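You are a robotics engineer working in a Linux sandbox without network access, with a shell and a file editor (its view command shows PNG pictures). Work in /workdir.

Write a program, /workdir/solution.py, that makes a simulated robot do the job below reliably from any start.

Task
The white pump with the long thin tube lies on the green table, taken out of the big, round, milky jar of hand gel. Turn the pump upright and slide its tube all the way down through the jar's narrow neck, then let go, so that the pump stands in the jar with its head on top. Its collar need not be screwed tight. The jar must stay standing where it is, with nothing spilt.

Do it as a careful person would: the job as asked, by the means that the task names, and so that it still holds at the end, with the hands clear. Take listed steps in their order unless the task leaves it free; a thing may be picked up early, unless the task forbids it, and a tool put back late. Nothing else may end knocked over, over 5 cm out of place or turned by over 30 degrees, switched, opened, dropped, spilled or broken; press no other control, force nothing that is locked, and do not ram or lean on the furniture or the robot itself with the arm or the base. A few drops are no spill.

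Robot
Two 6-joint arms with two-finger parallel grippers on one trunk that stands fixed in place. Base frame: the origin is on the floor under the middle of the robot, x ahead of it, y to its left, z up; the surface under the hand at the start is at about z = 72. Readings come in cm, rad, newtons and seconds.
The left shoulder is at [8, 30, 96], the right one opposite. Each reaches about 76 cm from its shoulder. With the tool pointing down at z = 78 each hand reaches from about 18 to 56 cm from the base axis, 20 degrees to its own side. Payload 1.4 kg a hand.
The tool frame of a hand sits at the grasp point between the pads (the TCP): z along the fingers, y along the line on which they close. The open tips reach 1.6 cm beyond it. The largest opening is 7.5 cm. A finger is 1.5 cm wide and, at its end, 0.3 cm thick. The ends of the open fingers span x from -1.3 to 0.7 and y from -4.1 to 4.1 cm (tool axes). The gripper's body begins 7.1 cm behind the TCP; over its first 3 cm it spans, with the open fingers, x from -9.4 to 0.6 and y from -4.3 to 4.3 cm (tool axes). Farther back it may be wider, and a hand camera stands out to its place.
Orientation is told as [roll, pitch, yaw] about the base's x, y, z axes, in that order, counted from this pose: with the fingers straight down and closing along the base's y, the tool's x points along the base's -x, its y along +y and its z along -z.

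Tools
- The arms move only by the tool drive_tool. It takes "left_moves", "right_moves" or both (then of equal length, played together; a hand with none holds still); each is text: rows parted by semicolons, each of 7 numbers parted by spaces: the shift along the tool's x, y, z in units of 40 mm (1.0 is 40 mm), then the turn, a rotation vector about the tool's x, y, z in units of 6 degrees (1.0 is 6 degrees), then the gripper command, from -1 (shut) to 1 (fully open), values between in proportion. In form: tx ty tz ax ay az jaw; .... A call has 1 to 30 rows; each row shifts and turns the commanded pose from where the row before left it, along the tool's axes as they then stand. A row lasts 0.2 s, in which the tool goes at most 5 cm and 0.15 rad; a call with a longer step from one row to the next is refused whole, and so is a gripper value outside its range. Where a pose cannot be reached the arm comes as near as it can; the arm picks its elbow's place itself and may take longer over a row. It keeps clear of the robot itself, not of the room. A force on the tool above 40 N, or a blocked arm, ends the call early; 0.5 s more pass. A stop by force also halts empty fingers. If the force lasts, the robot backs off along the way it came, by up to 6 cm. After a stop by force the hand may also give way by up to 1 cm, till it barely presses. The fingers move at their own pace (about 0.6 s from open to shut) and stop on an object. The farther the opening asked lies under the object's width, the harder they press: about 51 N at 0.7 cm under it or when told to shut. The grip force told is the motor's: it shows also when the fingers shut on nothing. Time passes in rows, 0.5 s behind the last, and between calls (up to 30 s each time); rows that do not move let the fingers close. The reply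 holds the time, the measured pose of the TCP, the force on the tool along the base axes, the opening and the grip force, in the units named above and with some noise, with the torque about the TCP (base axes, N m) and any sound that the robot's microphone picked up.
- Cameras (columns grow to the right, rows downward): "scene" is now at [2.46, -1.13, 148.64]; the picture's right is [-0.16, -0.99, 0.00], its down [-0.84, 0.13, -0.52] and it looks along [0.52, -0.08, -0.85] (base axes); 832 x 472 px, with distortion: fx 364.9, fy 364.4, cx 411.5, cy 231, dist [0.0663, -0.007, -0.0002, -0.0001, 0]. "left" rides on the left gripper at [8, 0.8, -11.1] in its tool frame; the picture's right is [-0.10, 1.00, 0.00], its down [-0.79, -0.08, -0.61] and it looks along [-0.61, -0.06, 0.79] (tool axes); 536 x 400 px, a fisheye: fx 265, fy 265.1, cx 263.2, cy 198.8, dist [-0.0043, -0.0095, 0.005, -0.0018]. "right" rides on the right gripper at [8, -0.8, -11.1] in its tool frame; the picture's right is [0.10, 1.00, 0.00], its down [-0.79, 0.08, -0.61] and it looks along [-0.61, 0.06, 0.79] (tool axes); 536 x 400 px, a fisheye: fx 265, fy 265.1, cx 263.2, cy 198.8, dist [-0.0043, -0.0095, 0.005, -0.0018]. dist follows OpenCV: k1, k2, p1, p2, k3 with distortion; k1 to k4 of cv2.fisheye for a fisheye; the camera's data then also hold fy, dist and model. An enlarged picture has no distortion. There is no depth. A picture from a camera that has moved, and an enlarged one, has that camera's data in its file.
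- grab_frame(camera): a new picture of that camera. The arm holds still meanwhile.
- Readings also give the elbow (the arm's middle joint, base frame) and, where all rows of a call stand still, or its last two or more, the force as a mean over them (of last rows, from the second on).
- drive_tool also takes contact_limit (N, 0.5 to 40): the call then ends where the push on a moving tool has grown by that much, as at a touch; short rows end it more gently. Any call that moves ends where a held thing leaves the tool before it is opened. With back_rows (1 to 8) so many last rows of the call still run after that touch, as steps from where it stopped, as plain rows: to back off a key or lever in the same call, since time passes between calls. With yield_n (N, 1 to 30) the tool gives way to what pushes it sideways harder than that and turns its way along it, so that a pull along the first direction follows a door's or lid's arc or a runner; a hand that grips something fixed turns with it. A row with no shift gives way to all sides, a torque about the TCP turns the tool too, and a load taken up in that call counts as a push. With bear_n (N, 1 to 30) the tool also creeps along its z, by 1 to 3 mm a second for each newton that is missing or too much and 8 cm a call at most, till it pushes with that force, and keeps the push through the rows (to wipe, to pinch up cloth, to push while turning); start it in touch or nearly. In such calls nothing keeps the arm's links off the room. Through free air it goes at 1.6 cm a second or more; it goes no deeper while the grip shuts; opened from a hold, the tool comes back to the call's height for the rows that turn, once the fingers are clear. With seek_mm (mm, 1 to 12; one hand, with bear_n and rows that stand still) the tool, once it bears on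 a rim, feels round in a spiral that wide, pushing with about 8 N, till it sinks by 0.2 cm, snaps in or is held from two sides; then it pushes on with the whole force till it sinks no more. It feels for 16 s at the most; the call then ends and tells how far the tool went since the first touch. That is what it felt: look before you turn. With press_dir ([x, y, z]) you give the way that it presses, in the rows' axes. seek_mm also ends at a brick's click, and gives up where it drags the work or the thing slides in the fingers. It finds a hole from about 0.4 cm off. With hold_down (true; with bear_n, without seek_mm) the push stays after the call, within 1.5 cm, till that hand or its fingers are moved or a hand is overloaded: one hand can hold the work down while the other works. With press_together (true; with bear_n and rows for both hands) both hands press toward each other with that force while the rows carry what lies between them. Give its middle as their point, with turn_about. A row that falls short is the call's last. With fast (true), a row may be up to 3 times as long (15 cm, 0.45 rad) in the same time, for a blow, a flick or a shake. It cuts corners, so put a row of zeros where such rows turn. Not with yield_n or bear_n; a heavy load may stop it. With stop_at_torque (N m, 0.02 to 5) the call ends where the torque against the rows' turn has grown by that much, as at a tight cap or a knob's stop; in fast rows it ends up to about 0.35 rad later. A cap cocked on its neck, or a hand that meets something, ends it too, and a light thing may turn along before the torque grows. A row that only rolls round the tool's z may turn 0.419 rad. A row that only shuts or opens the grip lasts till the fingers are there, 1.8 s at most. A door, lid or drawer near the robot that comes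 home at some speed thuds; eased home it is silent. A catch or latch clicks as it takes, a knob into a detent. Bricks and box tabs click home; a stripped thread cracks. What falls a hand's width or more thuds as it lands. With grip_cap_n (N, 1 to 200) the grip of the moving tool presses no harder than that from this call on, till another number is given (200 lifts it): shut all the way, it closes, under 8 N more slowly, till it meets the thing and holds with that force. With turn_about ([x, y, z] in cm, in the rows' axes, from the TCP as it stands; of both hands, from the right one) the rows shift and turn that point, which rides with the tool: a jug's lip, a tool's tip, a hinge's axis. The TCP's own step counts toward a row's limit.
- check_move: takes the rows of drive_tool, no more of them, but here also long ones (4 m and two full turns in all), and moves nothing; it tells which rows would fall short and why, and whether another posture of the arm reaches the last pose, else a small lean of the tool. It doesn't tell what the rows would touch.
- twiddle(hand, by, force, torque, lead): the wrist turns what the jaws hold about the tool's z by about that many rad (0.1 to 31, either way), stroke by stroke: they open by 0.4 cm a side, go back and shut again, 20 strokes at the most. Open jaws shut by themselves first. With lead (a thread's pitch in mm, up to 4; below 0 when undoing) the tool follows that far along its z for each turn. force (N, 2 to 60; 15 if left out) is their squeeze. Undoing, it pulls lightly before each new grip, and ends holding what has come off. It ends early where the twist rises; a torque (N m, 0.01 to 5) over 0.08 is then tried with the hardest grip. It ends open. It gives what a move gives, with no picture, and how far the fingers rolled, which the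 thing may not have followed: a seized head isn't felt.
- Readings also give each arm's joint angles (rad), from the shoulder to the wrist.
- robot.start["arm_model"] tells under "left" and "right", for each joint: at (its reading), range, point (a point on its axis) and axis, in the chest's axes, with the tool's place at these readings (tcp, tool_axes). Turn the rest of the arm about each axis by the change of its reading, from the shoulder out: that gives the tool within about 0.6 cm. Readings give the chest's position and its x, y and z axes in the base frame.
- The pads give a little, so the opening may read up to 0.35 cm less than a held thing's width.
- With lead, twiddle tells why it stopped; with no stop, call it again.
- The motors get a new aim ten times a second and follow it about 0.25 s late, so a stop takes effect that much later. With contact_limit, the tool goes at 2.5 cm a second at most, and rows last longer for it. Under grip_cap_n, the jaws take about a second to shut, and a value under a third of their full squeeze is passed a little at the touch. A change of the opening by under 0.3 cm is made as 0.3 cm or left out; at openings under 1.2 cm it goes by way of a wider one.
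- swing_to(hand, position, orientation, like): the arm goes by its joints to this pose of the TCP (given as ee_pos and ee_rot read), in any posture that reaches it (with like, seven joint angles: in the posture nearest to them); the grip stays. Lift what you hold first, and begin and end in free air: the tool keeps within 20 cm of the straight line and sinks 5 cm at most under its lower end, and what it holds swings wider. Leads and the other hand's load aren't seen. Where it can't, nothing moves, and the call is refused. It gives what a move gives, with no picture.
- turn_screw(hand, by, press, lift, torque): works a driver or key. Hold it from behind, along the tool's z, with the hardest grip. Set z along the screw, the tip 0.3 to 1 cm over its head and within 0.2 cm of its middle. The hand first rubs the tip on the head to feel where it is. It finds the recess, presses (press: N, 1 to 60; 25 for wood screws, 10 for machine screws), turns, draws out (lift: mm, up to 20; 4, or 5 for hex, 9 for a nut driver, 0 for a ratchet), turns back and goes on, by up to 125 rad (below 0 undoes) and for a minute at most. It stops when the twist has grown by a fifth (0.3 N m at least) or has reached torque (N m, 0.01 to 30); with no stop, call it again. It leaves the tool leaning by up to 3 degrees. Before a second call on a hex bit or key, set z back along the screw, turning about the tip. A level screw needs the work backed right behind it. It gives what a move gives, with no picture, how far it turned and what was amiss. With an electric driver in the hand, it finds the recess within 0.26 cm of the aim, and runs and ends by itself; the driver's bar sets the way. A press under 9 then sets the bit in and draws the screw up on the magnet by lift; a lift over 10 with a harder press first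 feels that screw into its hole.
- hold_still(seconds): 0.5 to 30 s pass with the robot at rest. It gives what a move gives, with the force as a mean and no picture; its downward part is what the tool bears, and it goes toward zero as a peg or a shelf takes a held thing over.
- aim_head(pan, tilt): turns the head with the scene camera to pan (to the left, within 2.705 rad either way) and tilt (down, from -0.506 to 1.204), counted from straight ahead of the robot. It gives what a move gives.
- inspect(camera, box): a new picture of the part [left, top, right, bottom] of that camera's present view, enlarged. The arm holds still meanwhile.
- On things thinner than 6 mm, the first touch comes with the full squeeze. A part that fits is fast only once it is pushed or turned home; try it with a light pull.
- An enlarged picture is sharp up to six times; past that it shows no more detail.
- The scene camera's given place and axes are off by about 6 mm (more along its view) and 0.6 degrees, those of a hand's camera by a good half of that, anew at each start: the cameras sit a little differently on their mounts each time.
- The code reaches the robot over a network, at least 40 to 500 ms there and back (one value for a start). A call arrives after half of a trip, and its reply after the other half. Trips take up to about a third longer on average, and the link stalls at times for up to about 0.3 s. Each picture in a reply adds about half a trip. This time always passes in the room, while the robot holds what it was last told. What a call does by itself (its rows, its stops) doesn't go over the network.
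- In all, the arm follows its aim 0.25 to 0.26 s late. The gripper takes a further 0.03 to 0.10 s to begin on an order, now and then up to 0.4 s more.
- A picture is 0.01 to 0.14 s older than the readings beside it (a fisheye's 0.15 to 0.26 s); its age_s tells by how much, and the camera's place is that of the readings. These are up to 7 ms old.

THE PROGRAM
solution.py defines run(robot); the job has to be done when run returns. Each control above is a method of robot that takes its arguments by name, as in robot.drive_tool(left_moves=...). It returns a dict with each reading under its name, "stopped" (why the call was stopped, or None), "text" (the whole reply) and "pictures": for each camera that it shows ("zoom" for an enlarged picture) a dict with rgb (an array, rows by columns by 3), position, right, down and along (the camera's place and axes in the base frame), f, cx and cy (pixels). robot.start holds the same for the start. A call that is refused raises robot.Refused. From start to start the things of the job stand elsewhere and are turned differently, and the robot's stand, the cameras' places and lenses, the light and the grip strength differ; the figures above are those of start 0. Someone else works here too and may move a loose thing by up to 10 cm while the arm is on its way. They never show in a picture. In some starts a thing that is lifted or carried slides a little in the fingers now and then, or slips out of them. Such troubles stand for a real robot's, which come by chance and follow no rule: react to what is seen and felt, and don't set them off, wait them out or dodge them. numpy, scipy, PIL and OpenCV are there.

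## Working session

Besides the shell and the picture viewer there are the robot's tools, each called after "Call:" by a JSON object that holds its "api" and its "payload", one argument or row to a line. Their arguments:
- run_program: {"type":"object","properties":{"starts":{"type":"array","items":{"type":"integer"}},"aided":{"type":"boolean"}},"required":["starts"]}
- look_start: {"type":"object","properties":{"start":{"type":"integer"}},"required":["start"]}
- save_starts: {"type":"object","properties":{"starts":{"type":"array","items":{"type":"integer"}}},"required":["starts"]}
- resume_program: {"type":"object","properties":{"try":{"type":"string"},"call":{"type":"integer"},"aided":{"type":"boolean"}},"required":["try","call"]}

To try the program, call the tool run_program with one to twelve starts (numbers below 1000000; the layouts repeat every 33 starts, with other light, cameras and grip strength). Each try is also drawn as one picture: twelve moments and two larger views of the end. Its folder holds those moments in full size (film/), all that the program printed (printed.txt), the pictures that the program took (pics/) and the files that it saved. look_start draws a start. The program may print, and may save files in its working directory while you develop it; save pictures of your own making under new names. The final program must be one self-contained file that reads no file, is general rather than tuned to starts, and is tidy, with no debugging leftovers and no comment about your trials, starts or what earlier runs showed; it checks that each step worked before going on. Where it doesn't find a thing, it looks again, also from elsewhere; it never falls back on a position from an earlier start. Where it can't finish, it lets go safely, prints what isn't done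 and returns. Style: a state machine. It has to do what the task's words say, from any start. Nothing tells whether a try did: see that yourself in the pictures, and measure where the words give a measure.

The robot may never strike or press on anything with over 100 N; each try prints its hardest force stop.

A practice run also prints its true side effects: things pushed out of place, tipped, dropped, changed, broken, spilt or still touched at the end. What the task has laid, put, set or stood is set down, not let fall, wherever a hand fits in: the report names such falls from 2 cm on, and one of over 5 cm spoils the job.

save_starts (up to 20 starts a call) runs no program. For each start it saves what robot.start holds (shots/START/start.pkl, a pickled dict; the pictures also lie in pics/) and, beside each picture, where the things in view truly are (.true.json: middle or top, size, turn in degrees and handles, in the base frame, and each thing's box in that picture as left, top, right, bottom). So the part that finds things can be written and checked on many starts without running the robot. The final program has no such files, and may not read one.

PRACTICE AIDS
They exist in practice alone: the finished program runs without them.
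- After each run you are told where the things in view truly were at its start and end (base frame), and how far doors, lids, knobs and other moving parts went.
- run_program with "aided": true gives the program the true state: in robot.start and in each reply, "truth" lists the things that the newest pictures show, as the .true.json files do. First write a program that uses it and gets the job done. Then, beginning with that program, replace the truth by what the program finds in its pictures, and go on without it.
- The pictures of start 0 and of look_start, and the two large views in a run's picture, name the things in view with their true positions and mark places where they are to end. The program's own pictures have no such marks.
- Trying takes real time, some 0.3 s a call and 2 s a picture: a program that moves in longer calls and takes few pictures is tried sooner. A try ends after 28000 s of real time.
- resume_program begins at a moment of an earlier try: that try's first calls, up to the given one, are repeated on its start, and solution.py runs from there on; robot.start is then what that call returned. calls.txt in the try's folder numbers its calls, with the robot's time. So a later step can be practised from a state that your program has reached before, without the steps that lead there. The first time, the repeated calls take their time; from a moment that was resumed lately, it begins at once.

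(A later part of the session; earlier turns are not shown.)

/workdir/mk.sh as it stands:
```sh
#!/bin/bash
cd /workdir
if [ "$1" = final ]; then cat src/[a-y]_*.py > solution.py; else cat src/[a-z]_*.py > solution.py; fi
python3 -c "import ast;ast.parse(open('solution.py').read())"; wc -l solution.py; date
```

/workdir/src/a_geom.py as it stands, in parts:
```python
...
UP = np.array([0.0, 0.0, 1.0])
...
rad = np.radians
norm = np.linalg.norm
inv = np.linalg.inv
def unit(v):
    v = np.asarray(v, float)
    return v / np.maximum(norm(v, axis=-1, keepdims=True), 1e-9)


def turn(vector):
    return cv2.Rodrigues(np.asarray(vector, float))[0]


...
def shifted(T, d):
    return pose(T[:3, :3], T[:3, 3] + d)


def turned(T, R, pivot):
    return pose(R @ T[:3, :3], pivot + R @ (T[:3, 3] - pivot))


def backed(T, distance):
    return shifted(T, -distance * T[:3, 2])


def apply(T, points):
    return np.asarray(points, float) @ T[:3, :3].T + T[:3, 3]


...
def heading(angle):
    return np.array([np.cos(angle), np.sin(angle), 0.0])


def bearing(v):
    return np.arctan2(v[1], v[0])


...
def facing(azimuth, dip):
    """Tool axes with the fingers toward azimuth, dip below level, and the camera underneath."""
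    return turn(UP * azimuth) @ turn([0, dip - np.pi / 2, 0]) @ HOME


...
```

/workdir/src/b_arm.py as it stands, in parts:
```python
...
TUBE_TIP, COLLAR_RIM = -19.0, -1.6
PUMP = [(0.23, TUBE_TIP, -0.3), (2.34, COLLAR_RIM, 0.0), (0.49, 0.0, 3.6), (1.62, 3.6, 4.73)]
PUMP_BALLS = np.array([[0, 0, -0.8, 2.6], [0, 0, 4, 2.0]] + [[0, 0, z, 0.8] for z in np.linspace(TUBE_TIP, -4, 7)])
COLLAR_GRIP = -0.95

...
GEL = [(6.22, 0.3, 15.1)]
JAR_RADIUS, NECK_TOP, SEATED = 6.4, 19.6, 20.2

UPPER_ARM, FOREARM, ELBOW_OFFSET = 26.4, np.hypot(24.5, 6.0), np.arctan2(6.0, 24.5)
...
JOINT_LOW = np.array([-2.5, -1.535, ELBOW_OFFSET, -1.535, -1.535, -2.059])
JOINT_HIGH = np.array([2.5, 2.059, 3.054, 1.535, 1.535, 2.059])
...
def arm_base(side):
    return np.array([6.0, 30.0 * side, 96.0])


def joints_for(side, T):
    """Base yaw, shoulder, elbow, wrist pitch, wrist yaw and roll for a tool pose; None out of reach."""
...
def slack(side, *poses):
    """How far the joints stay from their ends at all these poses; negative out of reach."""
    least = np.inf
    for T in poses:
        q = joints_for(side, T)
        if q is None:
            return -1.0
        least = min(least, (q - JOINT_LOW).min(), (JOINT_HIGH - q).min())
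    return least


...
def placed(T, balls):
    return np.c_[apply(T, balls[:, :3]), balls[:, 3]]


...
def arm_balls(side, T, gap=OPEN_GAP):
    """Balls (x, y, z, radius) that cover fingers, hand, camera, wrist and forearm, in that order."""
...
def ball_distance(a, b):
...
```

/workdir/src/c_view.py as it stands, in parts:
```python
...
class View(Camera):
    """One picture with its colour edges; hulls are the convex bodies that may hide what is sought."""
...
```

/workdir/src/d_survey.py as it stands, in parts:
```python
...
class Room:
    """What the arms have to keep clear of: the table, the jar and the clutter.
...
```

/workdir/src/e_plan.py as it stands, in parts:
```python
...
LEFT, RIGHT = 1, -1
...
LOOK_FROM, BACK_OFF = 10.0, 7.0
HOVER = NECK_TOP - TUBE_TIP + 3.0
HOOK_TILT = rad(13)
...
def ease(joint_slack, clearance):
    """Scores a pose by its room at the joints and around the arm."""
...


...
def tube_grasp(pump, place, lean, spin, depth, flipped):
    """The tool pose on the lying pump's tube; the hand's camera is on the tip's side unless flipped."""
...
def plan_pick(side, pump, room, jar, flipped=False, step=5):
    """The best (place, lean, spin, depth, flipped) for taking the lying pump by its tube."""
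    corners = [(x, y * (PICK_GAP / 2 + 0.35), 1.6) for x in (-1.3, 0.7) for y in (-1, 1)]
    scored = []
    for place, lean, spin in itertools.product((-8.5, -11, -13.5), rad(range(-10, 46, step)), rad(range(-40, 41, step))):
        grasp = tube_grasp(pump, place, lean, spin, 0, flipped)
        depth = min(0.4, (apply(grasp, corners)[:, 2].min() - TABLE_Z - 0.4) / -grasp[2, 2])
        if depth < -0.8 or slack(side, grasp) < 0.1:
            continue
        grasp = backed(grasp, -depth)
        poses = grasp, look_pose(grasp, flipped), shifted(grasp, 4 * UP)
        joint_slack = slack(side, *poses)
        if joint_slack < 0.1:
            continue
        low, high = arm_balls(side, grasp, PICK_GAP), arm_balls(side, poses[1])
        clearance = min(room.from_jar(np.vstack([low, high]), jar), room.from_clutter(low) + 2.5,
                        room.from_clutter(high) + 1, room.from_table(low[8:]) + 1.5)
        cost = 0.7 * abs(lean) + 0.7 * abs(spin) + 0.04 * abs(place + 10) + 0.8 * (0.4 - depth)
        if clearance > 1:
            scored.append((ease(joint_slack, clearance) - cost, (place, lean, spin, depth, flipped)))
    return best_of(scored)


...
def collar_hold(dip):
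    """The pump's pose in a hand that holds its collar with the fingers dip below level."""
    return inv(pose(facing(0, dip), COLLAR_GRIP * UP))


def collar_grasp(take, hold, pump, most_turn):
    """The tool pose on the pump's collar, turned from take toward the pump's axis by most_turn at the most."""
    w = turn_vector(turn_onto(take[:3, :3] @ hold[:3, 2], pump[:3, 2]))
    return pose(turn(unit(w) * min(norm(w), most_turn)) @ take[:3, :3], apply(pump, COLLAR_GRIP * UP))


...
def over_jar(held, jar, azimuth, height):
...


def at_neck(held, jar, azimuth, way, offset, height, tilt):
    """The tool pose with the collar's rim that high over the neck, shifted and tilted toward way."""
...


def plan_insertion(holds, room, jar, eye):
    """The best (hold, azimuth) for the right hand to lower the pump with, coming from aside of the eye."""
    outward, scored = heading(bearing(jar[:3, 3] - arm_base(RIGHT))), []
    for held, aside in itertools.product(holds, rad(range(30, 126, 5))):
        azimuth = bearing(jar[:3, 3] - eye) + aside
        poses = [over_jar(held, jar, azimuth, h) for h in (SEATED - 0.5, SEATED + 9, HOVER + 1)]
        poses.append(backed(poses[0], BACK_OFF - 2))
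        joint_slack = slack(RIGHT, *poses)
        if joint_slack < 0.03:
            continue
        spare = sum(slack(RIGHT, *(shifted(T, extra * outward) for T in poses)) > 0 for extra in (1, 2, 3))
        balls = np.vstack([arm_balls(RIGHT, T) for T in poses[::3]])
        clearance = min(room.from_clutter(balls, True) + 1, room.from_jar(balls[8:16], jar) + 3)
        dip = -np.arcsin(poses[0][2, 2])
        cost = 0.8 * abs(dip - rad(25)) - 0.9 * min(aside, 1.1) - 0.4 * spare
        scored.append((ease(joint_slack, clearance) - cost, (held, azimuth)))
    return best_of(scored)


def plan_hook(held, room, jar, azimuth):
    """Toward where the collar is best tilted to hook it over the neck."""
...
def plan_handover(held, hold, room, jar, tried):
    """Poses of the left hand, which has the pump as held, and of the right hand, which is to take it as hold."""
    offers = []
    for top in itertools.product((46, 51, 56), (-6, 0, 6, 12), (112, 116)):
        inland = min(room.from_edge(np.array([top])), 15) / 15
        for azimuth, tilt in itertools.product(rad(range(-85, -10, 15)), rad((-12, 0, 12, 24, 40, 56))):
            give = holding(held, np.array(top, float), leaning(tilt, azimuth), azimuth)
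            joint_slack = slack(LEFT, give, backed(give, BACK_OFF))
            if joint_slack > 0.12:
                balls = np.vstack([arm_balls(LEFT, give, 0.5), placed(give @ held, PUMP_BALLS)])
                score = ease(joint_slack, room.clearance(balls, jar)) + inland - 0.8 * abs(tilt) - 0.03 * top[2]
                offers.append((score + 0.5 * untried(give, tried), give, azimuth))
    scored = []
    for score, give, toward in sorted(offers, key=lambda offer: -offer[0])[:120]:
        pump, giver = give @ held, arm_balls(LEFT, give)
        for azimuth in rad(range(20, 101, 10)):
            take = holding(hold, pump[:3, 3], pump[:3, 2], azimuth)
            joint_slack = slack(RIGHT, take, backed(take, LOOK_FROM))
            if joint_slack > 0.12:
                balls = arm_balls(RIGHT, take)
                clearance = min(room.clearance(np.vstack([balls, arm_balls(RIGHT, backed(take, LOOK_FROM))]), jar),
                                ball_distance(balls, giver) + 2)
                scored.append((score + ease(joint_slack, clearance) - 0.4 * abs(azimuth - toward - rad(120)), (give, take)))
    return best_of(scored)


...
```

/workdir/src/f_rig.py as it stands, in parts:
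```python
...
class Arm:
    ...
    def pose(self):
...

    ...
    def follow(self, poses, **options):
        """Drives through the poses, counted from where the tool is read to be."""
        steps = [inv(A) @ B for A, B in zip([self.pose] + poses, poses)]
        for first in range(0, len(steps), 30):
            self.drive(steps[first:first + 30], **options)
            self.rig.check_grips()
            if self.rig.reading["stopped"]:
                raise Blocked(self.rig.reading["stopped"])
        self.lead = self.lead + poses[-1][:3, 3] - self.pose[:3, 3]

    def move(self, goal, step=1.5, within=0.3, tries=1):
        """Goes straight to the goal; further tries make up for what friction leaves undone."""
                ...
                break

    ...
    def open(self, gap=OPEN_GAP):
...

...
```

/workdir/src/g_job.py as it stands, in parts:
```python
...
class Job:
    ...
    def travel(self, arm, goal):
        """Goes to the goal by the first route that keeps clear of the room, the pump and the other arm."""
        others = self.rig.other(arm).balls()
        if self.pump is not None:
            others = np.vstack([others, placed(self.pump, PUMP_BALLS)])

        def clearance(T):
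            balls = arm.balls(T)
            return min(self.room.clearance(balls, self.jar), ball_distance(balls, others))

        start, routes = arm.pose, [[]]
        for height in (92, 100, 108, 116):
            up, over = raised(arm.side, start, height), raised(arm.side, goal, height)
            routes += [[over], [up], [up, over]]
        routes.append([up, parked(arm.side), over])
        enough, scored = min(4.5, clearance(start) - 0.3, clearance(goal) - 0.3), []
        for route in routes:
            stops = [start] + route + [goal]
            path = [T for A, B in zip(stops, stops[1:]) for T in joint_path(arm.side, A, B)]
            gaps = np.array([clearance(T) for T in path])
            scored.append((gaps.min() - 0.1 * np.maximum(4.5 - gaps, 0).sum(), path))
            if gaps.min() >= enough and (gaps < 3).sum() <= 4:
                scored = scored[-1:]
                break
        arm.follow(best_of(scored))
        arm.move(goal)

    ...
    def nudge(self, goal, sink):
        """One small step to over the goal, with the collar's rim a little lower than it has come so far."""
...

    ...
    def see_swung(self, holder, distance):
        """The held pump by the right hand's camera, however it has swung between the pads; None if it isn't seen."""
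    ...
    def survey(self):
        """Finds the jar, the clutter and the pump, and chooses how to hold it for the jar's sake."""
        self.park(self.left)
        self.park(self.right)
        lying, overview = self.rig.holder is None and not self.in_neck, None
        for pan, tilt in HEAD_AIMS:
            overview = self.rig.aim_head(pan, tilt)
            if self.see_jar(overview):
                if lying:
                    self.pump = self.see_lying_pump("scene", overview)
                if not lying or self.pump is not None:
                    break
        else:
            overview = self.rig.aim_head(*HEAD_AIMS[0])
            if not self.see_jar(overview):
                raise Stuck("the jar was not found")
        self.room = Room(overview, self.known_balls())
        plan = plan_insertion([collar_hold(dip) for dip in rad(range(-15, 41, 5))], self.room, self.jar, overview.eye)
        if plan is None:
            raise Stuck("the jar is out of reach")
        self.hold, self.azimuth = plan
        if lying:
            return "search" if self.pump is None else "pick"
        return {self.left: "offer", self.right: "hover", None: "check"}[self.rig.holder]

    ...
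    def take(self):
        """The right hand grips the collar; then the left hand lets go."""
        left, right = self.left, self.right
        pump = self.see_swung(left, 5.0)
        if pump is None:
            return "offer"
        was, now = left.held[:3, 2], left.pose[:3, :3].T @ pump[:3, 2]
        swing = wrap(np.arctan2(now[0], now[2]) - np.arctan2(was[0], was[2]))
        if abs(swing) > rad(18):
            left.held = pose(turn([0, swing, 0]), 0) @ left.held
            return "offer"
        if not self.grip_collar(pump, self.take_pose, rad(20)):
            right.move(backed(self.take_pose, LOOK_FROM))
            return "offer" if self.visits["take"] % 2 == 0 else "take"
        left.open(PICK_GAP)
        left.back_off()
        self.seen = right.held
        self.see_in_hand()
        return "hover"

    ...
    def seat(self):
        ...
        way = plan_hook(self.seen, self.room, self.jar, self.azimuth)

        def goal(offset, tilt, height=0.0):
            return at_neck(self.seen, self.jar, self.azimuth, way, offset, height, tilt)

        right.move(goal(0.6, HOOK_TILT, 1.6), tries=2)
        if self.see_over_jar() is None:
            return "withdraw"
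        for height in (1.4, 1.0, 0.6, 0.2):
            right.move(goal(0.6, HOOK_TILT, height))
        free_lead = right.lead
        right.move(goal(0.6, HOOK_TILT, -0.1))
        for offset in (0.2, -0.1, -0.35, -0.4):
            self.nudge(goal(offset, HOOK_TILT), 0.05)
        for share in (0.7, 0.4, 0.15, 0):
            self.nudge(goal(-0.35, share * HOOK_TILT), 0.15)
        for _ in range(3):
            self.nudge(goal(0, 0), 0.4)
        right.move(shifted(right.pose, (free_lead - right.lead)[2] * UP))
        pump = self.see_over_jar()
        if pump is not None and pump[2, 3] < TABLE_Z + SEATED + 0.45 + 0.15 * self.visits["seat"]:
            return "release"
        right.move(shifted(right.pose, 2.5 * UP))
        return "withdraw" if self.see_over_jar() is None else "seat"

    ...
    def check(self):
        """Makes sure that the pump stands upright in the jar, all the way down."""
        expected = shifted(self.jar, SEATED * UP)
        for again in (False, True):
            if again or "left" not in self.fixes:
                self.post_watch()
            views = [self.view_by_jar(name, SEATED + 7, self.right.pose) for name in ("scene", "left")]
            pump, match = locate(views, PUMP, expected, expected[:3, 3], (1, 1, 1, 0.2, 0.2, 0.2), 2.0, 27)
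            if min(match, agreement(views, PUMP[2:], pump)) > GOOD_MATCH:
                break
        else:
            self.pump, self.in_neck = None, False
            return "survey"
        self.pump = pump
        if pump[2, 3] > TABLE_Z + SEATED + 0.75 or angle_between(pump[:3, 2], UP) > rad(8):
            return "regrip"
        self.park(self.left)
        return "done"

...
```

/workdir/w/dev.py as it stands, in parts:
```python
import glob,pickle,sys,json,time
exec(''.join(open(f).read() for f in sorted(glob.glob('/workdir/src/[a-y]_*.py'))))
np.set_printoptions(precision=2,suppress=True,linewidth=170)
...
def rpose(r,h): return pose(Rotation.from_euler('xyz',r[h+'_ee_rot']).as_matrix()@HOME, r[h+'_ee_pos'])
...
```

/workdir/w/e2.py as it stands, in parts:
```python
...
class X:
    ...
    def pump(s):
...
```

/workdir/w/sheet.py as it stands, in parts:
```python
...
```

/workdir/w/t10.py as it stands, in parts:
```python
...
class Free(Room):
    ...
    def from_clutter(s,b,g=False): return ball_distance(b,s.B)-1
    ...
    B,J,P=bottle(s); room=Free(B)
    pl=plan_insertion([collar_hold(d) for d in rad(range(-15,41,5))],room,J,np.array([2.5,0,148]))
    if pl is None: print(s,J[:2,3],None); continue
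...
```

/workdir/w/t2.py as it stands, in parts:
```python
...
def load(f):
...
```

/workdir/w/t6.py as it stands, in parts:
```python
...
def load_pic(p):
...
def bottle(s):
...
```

View /workdir/w/out.png

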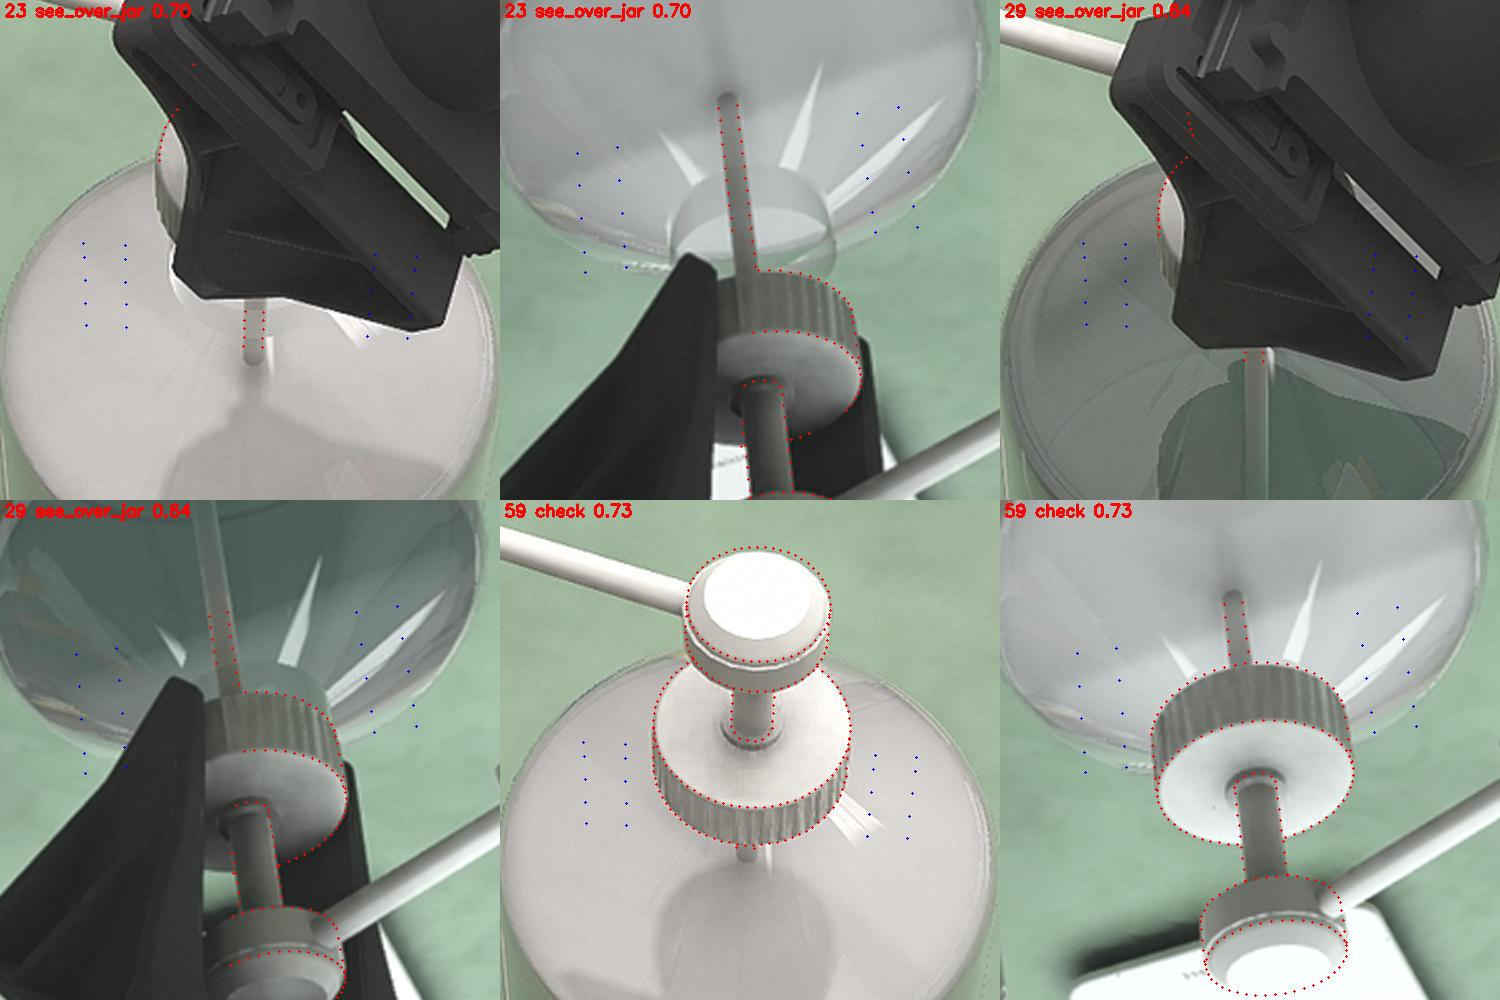

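```bash
cd /workdir && grep -n "dip\|held\|  ! " runs/015_start28/dbg.txt runs/015_start1/dbg.txt | cut -c1-330; python3 - <<'EOF'
exec(open('/workdir/w/dev.py').read())
for run in ('015_start28','015_start1','015_start21','015_start6'):
    L=pickle.load(open(f'/workdir/runs/{run}/log.pkl','rb'))
    for i,e in enumerate(L):
        if e['who']=='see_over_jar' or (e['who']=='see_from_hand' and e['state']=='take' and i<8):
            r=e['reading']; q=joints_for(-1,rpose(r,'right'))
            print(run,i,e['state'],np.array(r['right_joint angles']),None if q is None else q,np.array(r['right_ee_pos']))
EOF
grep -v view_by_jar runs/015_start1/dbg.txt | awk '/STATE aim/{n++} n' | cut -c1-200
```

```text
runs/015_start28/dbg.txt:5:  jar [64.09 -0.82] true [64.1 -0.5 72. ] pump (array([51.94, 14.68, 74.55]), array([ 0.28,  0.95, -0.14])) dip 10 az 44
runs/015_start28/dbg.txt:15:  held [-1.18 -0.06 -0.16] [-0.99  0.   -0.14] planned [-0.94  0.   -0.16] [-0.98  0.   -0.17]
runs/015_start28/dbg.txt:57:   ! 76 right 107.8 stopped in row 1 (right hand): the force on the tool passed its limit at 40 N (the readings are from after the stop); the commanded pose is now the measured one ['stopped in row 1 (right hand): the force on the tool passed its limit at 40 N (the readings are from after the stop); t
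runs/015_start28/dbg.txt:59:   ! 80 left 115.3 None ['left hand out of reach, approached as far as the arm can: row 4 (row 4: joint 4 at its end (1 is at the shoulder); short by 0.8 cm and 0.0 rad)'] [49.3, 23.0, 109.79] gap 7.51
runs/015_start28/dbg.txt:62:  jar [64.   -0.84] true [63.8 -0.5 72. ] pump None dip 10 az 44
runs/015_start1/dbg.txt:7:  jar [ 72.43 -10.69] true [ 74.  -11.6  72. ] pump (array([71.11, 13.23, 73.87]), array([ 0.84,  0.51, -0.17])) dip 5 az 31
runs/015_start1/dbg.txt:17:  held [-1.42 -0.25 -0.25] [-1.    0.02 -0.07] planned [-0.95  0.   -0.08] [-1.    0.   -0.09]
015_start28 6 take [ 0.46 -0.36  0.    2.2  -0.19  1.33  0.02] [ 0.46 -0.36  2.2  -0.19  0.24  0.02] [ 40.83  -8.12 113.56]
015_start28 7 take [ 0.49 -0.19  0.    2.11 -0.28  1.36  0.02] [ 0.49 -0.19  2.11 -0.28  0.21  0.03] [ 44.39  -5.52 113.  ]
015_start28 12 aim [ 0.37  0.64  0.    1.05  0.03  1.18 -0.05] [ 0.37  0.64  1.05  0.03  0.39 -0.05] [ 64.09  -0.73 112.21]
015_start28 15 aim [ 0.38  0.56  0.    1.36 -0.39  1.18 -0.01] [ 0.37  0.56  1.36 -0.39  0.4  -0.01] [ 63.22  -0.64 112.26]
015_start28 18 aim [ 0.38  0.56  0.    1.37 -0.41  1.18 -0.  ] [ 0.38  0.56  1.37 -0.41  0.39 -0.  ] [ 63.08  -0.39 112.47]
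015_start28 21 lower [ 0.38  0.59  0.    1.5  -0.59  1.18  0.  ] [ 0.38  0.6   1.5  -0.59  0.39  0.  ] [ 63.03  -0.23 107.74]
015_start28 24 lower [ 0.38  0.7   0.    1.61 -0.8   1.18 -0.01] [ 0.38  0.7   1.61 -0.8   0.39 -0.01] [ 63.23  -0.17 101.26]
015_start28 27 lower [ 0.38  0.81  0.    1.66 -0.98  1.18 -0.01] [ 0.38  0.81  1.66 -0.98  0.39 -0.01] [63.23 -0.4  95.99]
015_start28 30 seat [ 0.39  0.81  0.    1.49 -0.54  1.19 -0.09] [ 0.39  0.81  1.49 -0.54  0.38 -0.09] [64.18  0.08 94.14]
015_start28 35 aim [ 0.41  0.54  0.    1.36 -0.39  1.29 -0.01] [ 0.41  0.54  1.36 -0.39  0.28 -0.01] [ 63.2   -0.29 113.56]
015_start28 38 lower [ 0.41  0.58  0.    1.52 -0.62  1.3   0.01] [ 0.41  0.58  1.53 -0.62  0.27  0.01] [ 63.23  -0.42 108.56]
015_start28 41 lower [ 0.41  0.68  0.    1.66 -0.85  1.3   0.  ] [ 0.41  0.68  1.66 -0.85  0.27  0.  ] [ 63.12  -0.53 101.76]
015_start28 44 lower [ 0.41  0.8   0.    1.7  -1.01  1.3   0.  ] [ 0.4   0.8   1.7  -1.01  0.27  0.  ] [63.12 -0.66 96.03]
015_start28 47 seat [ 0.41  0.77  0.    1.54 -0.56  1.31 -0.06] [ 0.41  0.77  1.54 -0.56  0.26 -0.05] [63.8  -0.14 94.59]
015_start28 50 seat [ 0.41  0.89  0.    1.71 -1.13  1.29  0.01] [ 0.41  0.89  1.71 -1.13  0.28  0.01] [62.96 -0.33 92.81]
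015_start1 14 aim [ 0.18  0.87  0.    0.74  0.04  1.12 -0.02] [ 0.18  0.87  0.74  0.05  0.45 -0.02] [ 72.39 -10.48 111.95]
015_start1 17 aim [ 0.16  1.02  0.    0.51  0.11  1.11 -0.07] [ 0.16  1.02  0.51  0.11  0.46 -0.07] [ 74.65 -11.41 110.8 ]
015_start1 20 lower [ 0.17  0.94  0.    0.87 -0.17  1.11 -0.08] [ 0.17  0.94  0.87 -0.17  0.46 -0.08] [ 74.48 -11.25 105.91]
015_start1 23 lower [ 0.18  0.97  0.    1.06 -0.4   1.13 -0.08] [ 0.18  0.97  1.06 -0.4   0.44 -0.08] [ 74.35 -10.85  99.41]
015_start1 26 lower [ 0.17  1.05  0.    1.11 -0.52  1.13 -0.07] [ 0.17  1.05  1.11 -0.52  0.45 -0.07] [ 74.43 -10.91  94.2 ]
015_start1 29 seat [ 0.19  1.13  0.    0.79 -0.02  1.15 -0.16] [ 0.19  1.13  0.79 -0.02  0.42 -0.16] [ 74.83 -10.64  93.09]
015_start1 32 seat [ 0.17  1.11  0.    1.13 -0.6   1.09 -0.08] [ 0.17  1.11  1.13 -0.6   0.48 -0.08] [ 74.22 -10.66  91.25]
015_start21 6 take [ 0.59  0.74  0.    0.36  1.26  1.31 -0.13] [ 0.59  0.74  0.36  1.26  0.26 -0.13] [ 47.73   2.13 112.16]
015_start21 7 take [ 0.59  0.86  0.    0.29  1.22  1.31 -0.13] None [ 49.75   4.02 108.62]
015_start21 30 aim [ 0.29  0.3   0.    1.08  1.06  1.01 -0.56] [ 0.29  0.3   1.08  1.06  0.56 -0.55] [ 46.72 -10.59 112.15]
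015_start21 33 aim [ 0.29  0.22  0.    1.26  0.91  1.04 -0.59] [ 0.29  0.22  1.26  0.91  0.52 -0.59] [ 47.01 -11.13 110.61]
015_start21 36 lower [ 0.3   0.19  0.    1.49  0.72  1.05 -0.59] [ 0.3   0.19  1.49  0.73  0.52 -0.59] [ 47.01 -10.99 105.75]
015_start21 39 lower [ 0.3   0.18  0.    1.73  0.48  1.05 -0.58] [ 0.3   0.18  1.73  0.48  0.52 -0.58] [ 47.04 -10.87  99.91]
015_start21 42 lower [ 0.3   0.23  0.    1.91  0.26  1.04 -0.58] [ 0.3   0.23  1.91  0.25  0.53 -0.57] [ 46.86 -10.75  94.11]
015_start21 45 seat [ 0.3   0.41  0.    1.62  0.58  1.03 -0.57] [ 0.3   0.41  1.62  0.58  0.54 -0.57] [ 47.48 -10.45  92.99]
015_start21 48 seat [ 0.3   0.26  0.    1.96  0.2   1.04 -0.58] [ 0.3   0.27  1.96  0.2   0.53 -0.58] [ 46.42 -10.88  91.51]
015_start6 14 aim [ 0.51  0.41  0.    0.92  1.09  1.01 -0.55] [ 0.51  0.4   0.92  1.09  0.56 -0.55] [ 43.54  -1.1  112.43]
015_start6 17 lower [ 0.51  0.26  0.    1.35  0.78  1.01 -0.56] [ 0.51  0.26  1.35  0.77  0.56 -0.55] [ 43.14  -1.42 107.37]
015_start6 20 lower [ 0.51  0.24  0.    1.63  0.51  1.01 -0.56] [ 0.51  0.24  1.63  0.51  0.56 -0.55] [ 43.23  -1.47 100.93]
015_start6 23 lower [ 0.51  0.28  0.    1.81  0.3   1.01 -0.56] [ 0.51  0.29  1.81  0.3   0.56 -0.56] [43.08 -1.48 94.98]
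015_start6 26 seat [ 0.58  0.43  0.    1.53  0.62  1.18 -0.59] [ 0.58  0.43  1.53  0.62  0.4  -0.6 ] [43.45 -0.58 94.32]
015_start6 29 seat [ 0.51  0.31  0.    1.85  0.25  1.01 -0.55] [ 0.51  0.31  1.85  0.25  0.56 -0.55] [42.94 -1.42 92.96]
015_start6 32 seat [ 0.51  0.31  0.    1.78  0.38  1.02 -0.56] [ 0.51  0.31  1.78  0.38  0.55 -0.56] [42.53 -1.96 93.89]
015_start6 35 seat [ 0.59  0.43  0.    1.52  0.64  1.18 -0.59] [ 0.59  0.43  1.52  0.64  0.39 -0.59] [43.08 -0.55 94.4 ]
015_start6 38 seat [ 0.51  0.31  0.    1.86  0.23  1.01 -0.55] [ 0.51  0.31  1.86  0.23  0.56 -0.55] [42.87 -1.42 92.76]
015_start6 41 seat [ 0.51  0.31  0.    1.8   0.35  1.02 -0.55] [ 0.51  0.31  1.8   0.35  0.55 -0.55] [42.5  -1.91 93.64]
015_start6 44 seat [ 0.58  0.42  0.    1.54  0.62  1.18 -0.58] [ 0.58  0.42  1.54  0.62  0.39 -0.59] [43.1  -0.5  94.51]
015_start6 47 seat [ 0.51  0.31  0.    1.87  0.23  1.01 -0.55] [ 0.51  0.31  1.87  0.23  0.56 -0.55] [42.8  -1.46 92.76]
015_start6 50 seat [ 0.51  0.31  0.    1.8   0.35  1.02 -0.55] [ 0.51  0.31  1.8   0.35  0.55 -0.54] [42.46 -1.9  93.65]
015_start6 53 seat [ 0.58  0.42  0.    1.54  0.63  1.17 -0.59] [ 0.58  0.42  1.54  0.63  0.4  -0.59] [42.93 -0.63 94.21]
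015_start6 56 seat [ 0.51  0.31  0.    1.87  0.22  1.02 -0.55] [ 0.51  0.31  1.87  0.22  0.55 -0.54] [42.78 -1.48 92.62]
STATE aim t 67.5 call 42 gaps 7.52 4.6
  14 c44 see_over_jar P m=0.63 d=[-2.11  0.9  -0.1 ] 2.9deg per [0.59 0.63] head 0.47 rel [-2.11  0.8  41.28] [ 0.04 -0.04] ERR [-0.02  0.02  0.39] [-0.01  0.01] 1.1s
  17 c48 see_over_jar P m=0.64 d=[ 0.15 -0.14  0.31] 0.9deg per [0.51 0.73] head 0.42 rel [ 0.25 -0.21 40.33] [ 0.01 -0.01] ERR [ 0.02 -0.04  0.63] [-0.  0.] 0.6s
STATE lower t 71.8 call 48 gaps 7.52 4.6
  20 c52 see_over_jar P m=0.61 d=[ 0.12 -0.33  0.02] 0.4deg per [0.47 0.71] head 0.40 rel [ 0.18 -0.37 35.43] [ 0. -0.] ERR [ 0.08 -0.14  0.73] [ 0.   -0.01] 0.5s
  23 c56 see_over_jar P m=0.54 d=[-0.08 -0.03 -0.15] 1.1deg per [0.49 0.55] head 0.41 rel [-0.03  0.01 28.78] [-0.02  0.01] ERR [ 0.04 -0.06  0.38] [-0.01  0.  ] 0.6s
  26 c60 see_over_jar P m=0.48 d=[-0.03  0.21  0.05] 0.6deg per [0.3  0.61] head 0.40 rel [ 0.04  0.15 23.66] [-0.01  0.01] ERR [ 0.01 -0.05  0.56] [-0.02  0.01] 0.8s
STATE seat t 85.5 call 60 gaps 7.52 4.6
     . 61 [74.58, -10.73, 92.65] [-9.5, -2.7, -1.4] 4.6
     . 62 [74.83, -10.64, 93.09] [1.1, -0.3, -0.8] 4.6
  29 c64 see_over_jar P m=0.58 d=[ 0.   -0.24 -0.23] 1.3deg per [0.27 0.67] head 0.48 rel [ 0.75  0.37 22.61] [0.2  0.12] ERR [0.02 0.07 0.58] [-0.01 -0.  ] 1.1s
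     . 65 [74.9, -10.56, 92.89] [-13.6, -2.9, 0.1] 4.6
     . 66 [75.04, -10.47, 93.03] [2.4, 0.2, 1.2] 4.6
     . 67 [74.81, -10.52, 92.09] [-2.6, -0.6, -2.6] 4.6
     . 68 [74.79, -10.43, 91.9] [-9.7, -2.1, -0.9] 4.6
     . 69 [74.93, -10.41, 91.9] [-8.2, -1.9, 0.5] 4.6
     . 70 [74.97, -10.38, 92.01] [12.5, 2.5, 0.2] 4.6
     . 71 [74.57, -10.7, 91.97] [11.2, 2.7, 0.5] 4.6
     . 72 [74.29, -11.03, 91.81] [13.7, 3.4, -0.2] 4.6
     . 73 [74.22, -11.14, 91.74] [-0.2, 1.9, -1.1] 4.6
     . 74 [74.18, -11.16, 91.74] [15.2, 3.7, -0.7] 4.6
     . 75 [74.04, -11.31, 91.65] [14.2, 3.9, -1.6] 4.6
     . 76 [73.89, -11.32, 91.6] [4.8, 0.3, 1.3] 4.6
     . 77 [73.99, -11.22, 91.43] [-3.4, -0.1, 2.3] 4.6
     . 78 [73.89, -10.92, 91.21] [-9.8, -1.7, 1.8] 4.6
     . 79 [74.16, -10.7, 91.14] [-17.4, -4.8, 4.2] 4.6
     . 80 [74.23, -10.65, 91.14] [-9.1, -3.9, 4.2] 4.6
     . 81 [74.22, -10.66, 91.25] [-3.3, -2.1, -0.1] 4.6
  32 c83 see_over_jar P m=0.48 d=[ 0.18 -0.16  0.25] 1.8deg per [0.38 0.54] head 0.43 rel [ 0.05 -0.03 20.69] [-0.02  0.02] ERR [ 0.05 -0.03  0.49] [-0.02  0.02] 0.6s
STATE release t 107.5 call 83 gaps 7.52 4.6
STATE check t 117.8 call 87 gaps 7.52 7.48
  35 c89 check P m=0.61 d=[-0.02  0.02  0.46] 0.8deg per [0.58 0.63] head 0.55 rel [-0.02  0.02 20.66] [-0.01 -0.  ] ERR [-0.02  0.02  0.46] [-0.01 -0.  ] 2.6s
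```

```bash
cd /workdir && sed -n 57p runs/015_start28/dbg.txt | cut -c300-900; grep -n "^7[4-7]" runs/015_start28/calls.txt | cut -c1-400; ls runs/015_start28; grep -v view_by_jar runs/015_start28/dbg.txt | awk '/STATE seat/{n++} n==2' | cut -c1-200
```

```text
; the commanded pose is now the measured one'] [63.05, -0.48, 92.99] gap 4.56
74:74 105.3 s drive_tool
75:75 106.3 s drive_tool
76:76 107.8 s drive_tool
77:77 111.3 s drive_tool
calls.txt
dbg.txt
film
film.png
log.pkl
pics
printed.txt
solution.py
STATE seat t 152.4 call 104 gaps 7.51 4.56
     . 105 [63.75, -0.12, 93.67] [-2.3, -1.3, -2.8] 4.56
     . 106 [63.8, -0.14, 94.59] [7.1, 1.1, -3.8] 4.56
  47 c108 see_over_jar P m=0.54 d=[ 0.16 -0.22  0.01] 1.4deg per [0.3  0.56] head 0.56 rel [ 0.8   0.24 22.19] [0.21 0.14] ERR [ 0.04 -0.    0.3 ] [ 0.01 -0.01] 0.5s
     . 109 [63.87, 0.1, 95.02] [2.0, 0.2, 0.1] 4.56
     . 110 [63.89, 0.36, 95.56] [7.2, 2.8, -0.9] 4.56
     . 111 [63.79, 0.26, 95.21] [3.4, 0.6, 1.1] 4.56
     . 112 [63.72, 0.09, 93.66] [-1.7, 0.4, -1.2] 4.56
     . 113 [63.64, 0.26, 93.54] [0.4, -0.5, 1.4] 4.56
     . 114 [63.68, 0.15, 93.54] [2.4, 0.6, 0.9] 4.56
     . 115 [63.56, -0.18, 93.5] [6.2, 3.2, -1.0] 4.56
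     . 116 [63.14, -0.36, 93.27] [10.2, 4.9, -2.5] 4.56
     . 117 [63.01, -0.34, 93.27] [10.2, 4.2, -2.8] 4.56
     . 118 [62.56, -0.62, 93.12] [6.1, 3.3, 0.4] 4.56
     . 119 [62.48, -0.74, 93.06] [2.1, 1.2, 3.0] 4.56
     . 120 [62.67, -0.53, 92.85] [0.5, 0.0, 2.5] 4.56
     . 121 [62.62, -0.59, 92.75] [2.6, 1.9, 3.4] 4.56
     . 122 [62.65, -0.6, 92.72] [-7.8, -3.0, 4.1] 4.56
     . 123 [62.93, -0.38, 92.7] [-8.0, -4.3, 4.0] 4.56
     . 124 [62.93, -0.38, 92.69] [-8.1, -5.4, 3.9] 4.56
     . 125 [62.96, -0.33, 92.81] [-4.5, -3.1, -1.7] 4.56
  50 c127 see_over_jar P m=0.60 d=[-0.05 -0.09  0.02] 1.3deg per [0.63 0.54] head 0.59 rel [-0.02  0.02 20.59] [0.01 0.  ] ERR [-0.02  0.02  0.39] [0.01 0.  ] 0.7s
STATE release t 175.7 call 127 gaps 7.51 4.56
STATE check t 187.5 call 131 gaps 7.51 7.51
  53 c133 check P m=0.68 d=[ 0.01 -0.01  0.39] 1.0deg per [0.7  0.62] head 0.61 rel [ 0.01 -0.01 20.59] [ 0.02 -0.  ] ERR [ 0.01 -0.01  0.39] [ 0.02 -0.  ] 2.6s
```

```bash
cd /workdir && python3 - <<'EOF'
def sub(p,*pairs):
    p='/workdir/src/'+p; s=open(p).read()
    for a,b in pairs:
        assert a in s,(p,a)
        s=s.replace(a,b)
    open(p,'w').write(s)
sub('b_arm.py',("6.4, 19.6, 20.2","6.4, 20.0, 20.6"),("COLLAR_GRIP = -0.95","COLLAR_GRIP = -0.6"),
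("(1.62, 3.6, 4.73)]","(1.62, 3.6, 4.55)]"),
('''    """How far the joints stay from their ends at all these poses; negative out of reach."""''',
'''    """How far the joints stay from their ends at all these poses; 15 cm of spare reach count as one rad."""'''),
("least = min(least, (q - JOINT_LOW).min(), (JOINT_HIGH - q).min())",
"spare = (UPPER_ARM + FOREARM) * (1 - np.cos((q[2] - ELBOW_OFFSET) / 2))\n        least = min(least, (q - JOINT_LOW).min(), (JOINT_HIGH - q).min(), spare / 15)"))
sub('e_plan.py',('''        spare = sum(slack(RIGHT, *(shifted(T, extra * outward) for T in poses)) > 0 for extra in (1, 2, 3))
''',''),("    outward, scored = heading(bearing(jar[:3, 3] - arm_base(RIGHT))), []\n","    scored = []\n"),
("cost = 0.8 * abs(dip - rad(25)) - 0.9 * min(aside, 1.1) - 0.4 * spare","cost = 0.8 * abs(dip - rad(18)) - 0.9 * min(aside, 1.1) - 6 * min(joint_slack, 0.2)"),
("if joint_slack < 0.03:","if joint_slack < 0.01:"),
("(SEATED - 0.5, SEATED + 9, HOVER + 1)","(SEATED - 0.5, SEATED + 9, HOVER)"),
("return inv(pose(facing(0, dip), COLLAR_GRIP * UP))","return inv(backed(pose(facing(0, dip), COLLAR_GRIP * UP), 0.3))"),
("    return pose(turn(unit(w) * min(norm(w), most_turn)) @ take[:3, :3], apply(pump, COLLAR_GRIP * UP))",
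"    R = turn(unit(w) * min(norm(w), most_turn)) @ take[:3, :3]\n    return pose(R, pump[:3, 3] - R @ hold[:3, 3])"),
("(-6, 0, 6, 12), (112, 116))","(-6, 0, 6, 12), (106, 111, 116))"),
("joint_slack = slack(RIGHT, take, backed(take, LOOK_FROM))\n            if joint_slack > 0.12:","joint_slack = slack(RIGHT, take, backed(take, LOOK_FROM)) - 0.15\n            if joint_slack > 0.05:"),
("[:120]","[:160]"),
)
sub('f_rig.py',('''            if self.rig.reading["stopped"]:
                raise''','''            if self.rig.reading["stopped"]:
                self.lead = np.zeros(3)
                raise'''))
sub('g_job.py',("range(-15, 41, 5)","range(-15, 31, 5)"),("self.see_swung(left, 5.0)","self.see_swung(left, 6.5)"),
('''        for height in (1.4, 1.0, 0.6, 0.2):
            right.move(goal(0.6, HOOK_TILT, height))
        free_lead = right.lead
        right.move(goal(0.6, HOOK_TILT, -0.1))
        for offset in (0.2, -0.1, -0.35, -0.4):
            self.nudge(goal(offset, HOOK_TILT), 0.05)
        for share in (0.7, 0.4, 0.15, 0):
            self.nudge(goal(-0.35, share * HOOK_TILT), 0.15)
        for _ in range(3):
            self.nudge(goal(0, 0), 0.4)
''','''        for height in (1.2, 0.8, 0.4):
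            right.move(goal(0.6, HOOK_TILT, height))
        free_lead = right.lead
        with contextlib.suppress(Blocked):
            for height in (0.0, -0.35):
                right.move(goal(0.6, HOOK_TILT, height))
            for offset in (0.2, -0.1, -0.35, -0.4):
                self.nudge(goal(offset, HOOK_TILT), 0.05)
            for share in (0.7, 0.4, 0.15, 0):
                self.nudge(goal(-0.35, share * HOOK_TILT), 0.15)
            for _ in range(3):
                self.nudge(goal(0, 0), 0.4)
'''),("SEATED + 0.45 + 0.15 * self.visits","SEATED + 0.45 + 0.05 * self.visits"),("TABLE_Z + SEATED + 0.75 or","TABLE_Z + SEATED + 0.55 or"))
sub('z_debug.py',("c+9.3*a","c+9.7*a"))
EOF
sed -i 's/c+9.3\*a/c+9.7*a/' w/dev.py; sed -i 's/range(-15,41,5)/range(-15,31,5)/' w/t10.py
cat > w/t9.py <<'EOF'
exec(open('/workdir/w/t6.py').read().split("if __name__")[0])
for run in sys.argv[1:]:
    s=int(run.split('start')[1])%33; B,J,P=bottle(s)
    L=pickle.load(open(f'runs/{run}/log.pkl','rb')); st=L[0]['reading']
    v=View(load_pic(sorted(glob.glob(f'runs/{run}/pics/*scene.png'))[1][:-4]))
    balls=[arm_balls(k,rpose(st,h))+[0,0,0,2] for k,h in ((1,'left'),(-1,'right'))]
    Je=L[1]['jar']; t=[time.time()]
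    room=Room(v,np.vstack(balls+[placed(Je,np.array([[0,0,h,7.5] for h in (1,5,10,15)])),placed(P,PUMP_BALLS+[0,0,0,1.2])])); t.append(time.time())
    hold,az=plan_insertion([collar_hold(d) for d in rad(range(-15,31,5))],room,Je,v.eye); t.append(time.time())
    ps=[over_jar(hold,J,az,h) for h in (SEATED,HOVER)]; way=plan_hook(hold,room,Je,az)
    b=arm_balls(RIGHT,ps[0]); hk=at_neck(hold,J,az,way,.6,0,HOOK_TILT)
    print(run,J[:2,3],'dip %.0f az %.0f sl %.2f cl %.1f true %.1f cam z %.1f hook %.0f sl %.2f true %.1f'%(np.degrees(-np.arcsin(hold[2,2])),np.degrees(az),slack(RIGHT,*ps),room.from_clutter(b,True),ball_distance(b,B),b[14,2]-2.1,np.degrees(way-az),slack(RIGHT,hk),ball_distance(arm_balls(RIGHT,hk),B)),b[14,:2])
    g=plan_pick(LEFT,P,room,Je); held=inv(tube_grasp(P,*g))@P; t.append(time.time())
    print('   pick',np.array(g,float),'%.2f'%slack(1,tube_grasp(P,*g)))
    for sw in (0,45):
        h=turned(held,turn([0,rad(sw),0]),np.zeros(3)); pl=plan_handover(h,hold,room,Je,[])
        if pl is None: print('   none',sw); continue
        give,take=pl; print('   sw',sw,(give@h)[:3,3],(give@h)[:2,2],'az %.0f %.0f'%(np.degrees(bearing(give[:3,1]))-90,np.degrees(bearing(take[:3,2]))),'d %.1f sl %.2f %.2f cl %.1f'%(ball_distance(arm_balls(1,give,.5),arm_balls(-1,take)),slack(1,give),slack(-1,take),room.clearance(np.vstack([arm_balls(1,give),placed(give@h,PUMP_BALLS)]),Je)))
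EOF
python3 w/t9.py 015_start{1,6,21,28} 007_start{16,22} 006_start0; python3 w/t10.py | cut -c1-80 | sed -n '3p;12p;17p;22p;32p;33p'
```

```text
015_start1 [ 74.  -11.6] dip 0 az 41 sl 0.03 cl 1.7 true 4.0 cam z 81.5 hook 0 sl 0.18 true 5.4 [ 65.42 -20.17]
   pick [-11.     0.44  -0.7    0.4    0.  ] 0.39
   sw 0 [ 56.   6. 111.] [ 0.31 -0.26] az -40 68 d 5.7 sl 0.56 0.62 cl 18.3
   sw 45 [ 51.  -6. 116.] [ 0.64 -0.53] az -40 56 d 8.4 sl 0.45 0.79 cl 14.6
015_start6 [43.5 -1.6] dip 30 az 78 sl 0.33 cl 1.7 true 5.3 cam z 88.7 hook 0 sl 0.84 true 6.0 [ 41.24 -16.13]
   pick [-11.     0.17  -0.7    0.4    0.  ] 0.38
   sw 0 [ 56.   0. 106.] [ 0.14 -0.38] az -70 59 d 3.5 sl 0.62 0.59 cl 5.7
   sw 45 [ 56.   6. 106.] [ 0.48 -0.68] az -55 68 d 8.2 sl 0.59 0.51 cl 11.5
015_start21 [ 46.2 -11.4] dip 30 az 66 sl 0.44 cl 1.7 true 4.6 cam z 88.7 hook 0 sl 0.95 true 5.7 [ 40.91 -25.12]
   pick [-11.     0.17  -0.7    0.4    0.  ] 0.38
   sw 0 [ 51.   0. 106.] [ 0.12 -0.17] az -55 65 d 3.4 sl 0.47 0.59 cl 6.5
   sw 45 [ 56.   6. 106.] [ 0.48 -0.68] az -55 68 d 8.2 sl 0.59 0.51 cl 17.3
015_start28 [64.1 -0.5] dip 5 az 39 sl 0.34 cl 5.2 true 11.9 cam z 82.6 hook 0 sl 0.54 true 14.5 [54.7  -9.21]
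   pick [-11.     0.    -0.44   0.4    0.  ] 0.31
   sw 0 [ 51.   6. 106.] [ 0. -0.] az -70 70 d 2.9 sl 0.45 0.80 cl 7.5
   sw 45 [ 51.  -6. 111.] [ 0.22 -0.6 ] az -70 39 d 8.4 sl 0.48 0.64 cl 12.7
007_start16 [60.5 -6.3] dip 15 az 24 sl 0.45 cl 0.8 true 6.1 cam z 84.9 hook 0 sl 0.73 true 7.3 [ 48.14 -12.63]
   pick [-13.5    0.    -0.35   0.4    0.  ] 0.42
   sw 0 [ 56.   6. 106.] [-0.  0.] az -70 50 d 4.0 sl 0.49 0.58 cl 6.0
   sw 45 [ 56.  -6. 116.] [ 0.22 -0.6 ] az -70 53 d 10.8 sl 0.61 0.84 cl 14.3
007_start22 [42.6 -3.2] dip 30 az 85 sl 0.27 cl 1.7 true 4.8 cam z 88.7 hook 0 sl 0.84 true 6.5 [ 42.02 -17.89]
   pick [-11.     0.26  -0.61   0.4    0.  ] 0.39
   sw 0 [ 56.  -6. 106.] [ 0.07 -0.2 ] az -70 55 d 4.2 sl 0.51 0.56 cl 4.6
   sw 45 [ 51.   6. 111.] [ 0.48 -0.68] az -55 73 d 8.2 sl 0.53 0.68 cl 16.0
006_start0 [50.3 -5.2] dip 30 az 63 sl 0.26 cl 1.7 true 5.0 cam z 88.7 hook 0 sl 0.71 true 5.8 [ 44.26 -18.6 ]
   pick [-11.     0.26  -0.7    0.4    0.  ] 0.22
   sw 0 [ 56.   0. 106.] [ 0.14 -0.38] az -70 59 d 4.2 sl 0.59 0.59 cl 5.4
   sw 45 [ 56.  -6. 106.] [ 0.28 -0.78] az -70 46 d 8.2 sl 0.48 0.85 cl 7.6
1 [ 74.  -11.6] dip -10 az 41 [ 0.35  0.17  0.04 -1.   -1.  ] cl 2.0 camz 79.5
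10 [68.2 -8.6] dip 0 az 43 [0.5  0.33 0.21 0.15 0.09] cl 5.6 camz 81.5
15 [ 69.8 -14.2] dip 0 az 48 [ 0.39  0.22  0.1   0.04 -1.  ] cl 5.2 camz 81.5
20 [ 71.3 -11.3] dip 0 az 31 [0.44 0.27 0.15 0.09 0.03] cl 5.6 camz 81.5
30 [ 69.9 -19.9] dip 0 az 39 [0.5  0.33 0.21 0.15 0.1 ] cl 6.8 camz 81.5
31 [63.9 -2.6] dip 10 az 53 [ 0.35  0.18  0.07  0.02 -1.  ] cl 2.2 camz 83.7
```

```bash
cd /workdir && cat > w/sub.py <<'EOF'
def sub(p,*pairs):
    p='/workdir/src/'+p; s=open(p).read()
    for a,b in pairs:
        assert a in s,(p,a)
        s=s.replace(a,b)
    open(p,'w').write(s)
EOF
python3 - <<'EOF'
exec(open('/workdir/w/sub.py').read())
sub('e_plan.py',("ease(joint_slack, room.clearance(balls, jar)) + inland - 0.8 * abs(tilt) - 0.03 * top[2]","ease(joint_slack, room.clearance(balls, jar) - 4) + inland - 0.8 * abs(tilt) - 0.02 * top[2]"),
("backed(take, LOOK_FROM))]), jar),","backed(take, LOOK_FROM))]), jar) - 3,"))
sub('g_job.py',("enough, scored = min(4.5,","enough, scored = min(6.0,"),("np.maximum(4.5 - gaps, 0)","np.maximum(6.0 - gaps, 0)"))
EOF
python3 w/t9.py 015_start{1,6,21,28} 007_start{16,22} 006_start0 | grep sw; ./mk.sh
```

```text
   sw 0 [ 56.   6. 116.] [ 0.23 -0.33] az -55 58 d 5.7 sl 0.76 0.63 cl 23.3
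   sw 45 [ 51.  -6. 116.] [ 0.64 -0.53] az -40 50 d 8.2 sl 0.45 0.90 cl 14.6
   sw 0 [ 46.   6. 116.] [ 0.14 -0.38] az -70 59 d 3.5 sl 0.54 0.54 cl 12.3
   sw 45 [ 56.   0. 106.] [ 0.48 -0.68] az -55 58 d 8.2 sl 0.60 0.51 cl 8.0
   sw 0 [ 46.   6. 111.] [ 0.12 -0.17] az -55 65 d 3.4 sl 0.61 0.49 cl 13.6
   sw 45 [ 56.   0. 106.] [ 0.48 -0.68] az -55 58 d 8.2 sl 0.60 0.51 cl 13.5
   sw 0 [ 46.  -6. 106.] [ 0. -0.] az -85 40 d 2.4 sl 0.52 0.75 cl 8.9
   sw 45 [ 46.   0. 116.] [ 0.22 -0.6 ] az -70 47 d 8.4 sl 0.56 0.63 cl 20.9
   sw 0 [ 56.  12. 106.] [ 0.14 -0.38] az -70 53 d 4.0 sl 0.51 0.59 cl 14.5
   sw 45 [ 56.  -6. 116.] [ 0.22 -0.6 ] az -70 45 d 10.8 sl 0.61 0.85 cl 14.3
   sw 0 [ 46.   6. 111.] [ 0.23 -0.33] az -55 69 d 4.1 sl 0.66 0.61 cl 10.0
   sw 45 [ 51.   6. 116.] [ 0.48 -0.68] az -55 73 d 8.2 sl 0.67 0.54 cl 20.1
   sw 0 [ 46.   0. 116.] [ 0.14 -0.38] az -70 59 d 4.2 sl 0.66 0.67 cl 12.2
   sw 45 [ 46.  -6. 116.] [ 0.28 -0.78] az -70 55 d 8.2 sl 0.68 0.82 cl 17.0
1542 solution.py
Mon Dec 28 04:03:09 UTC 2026
```

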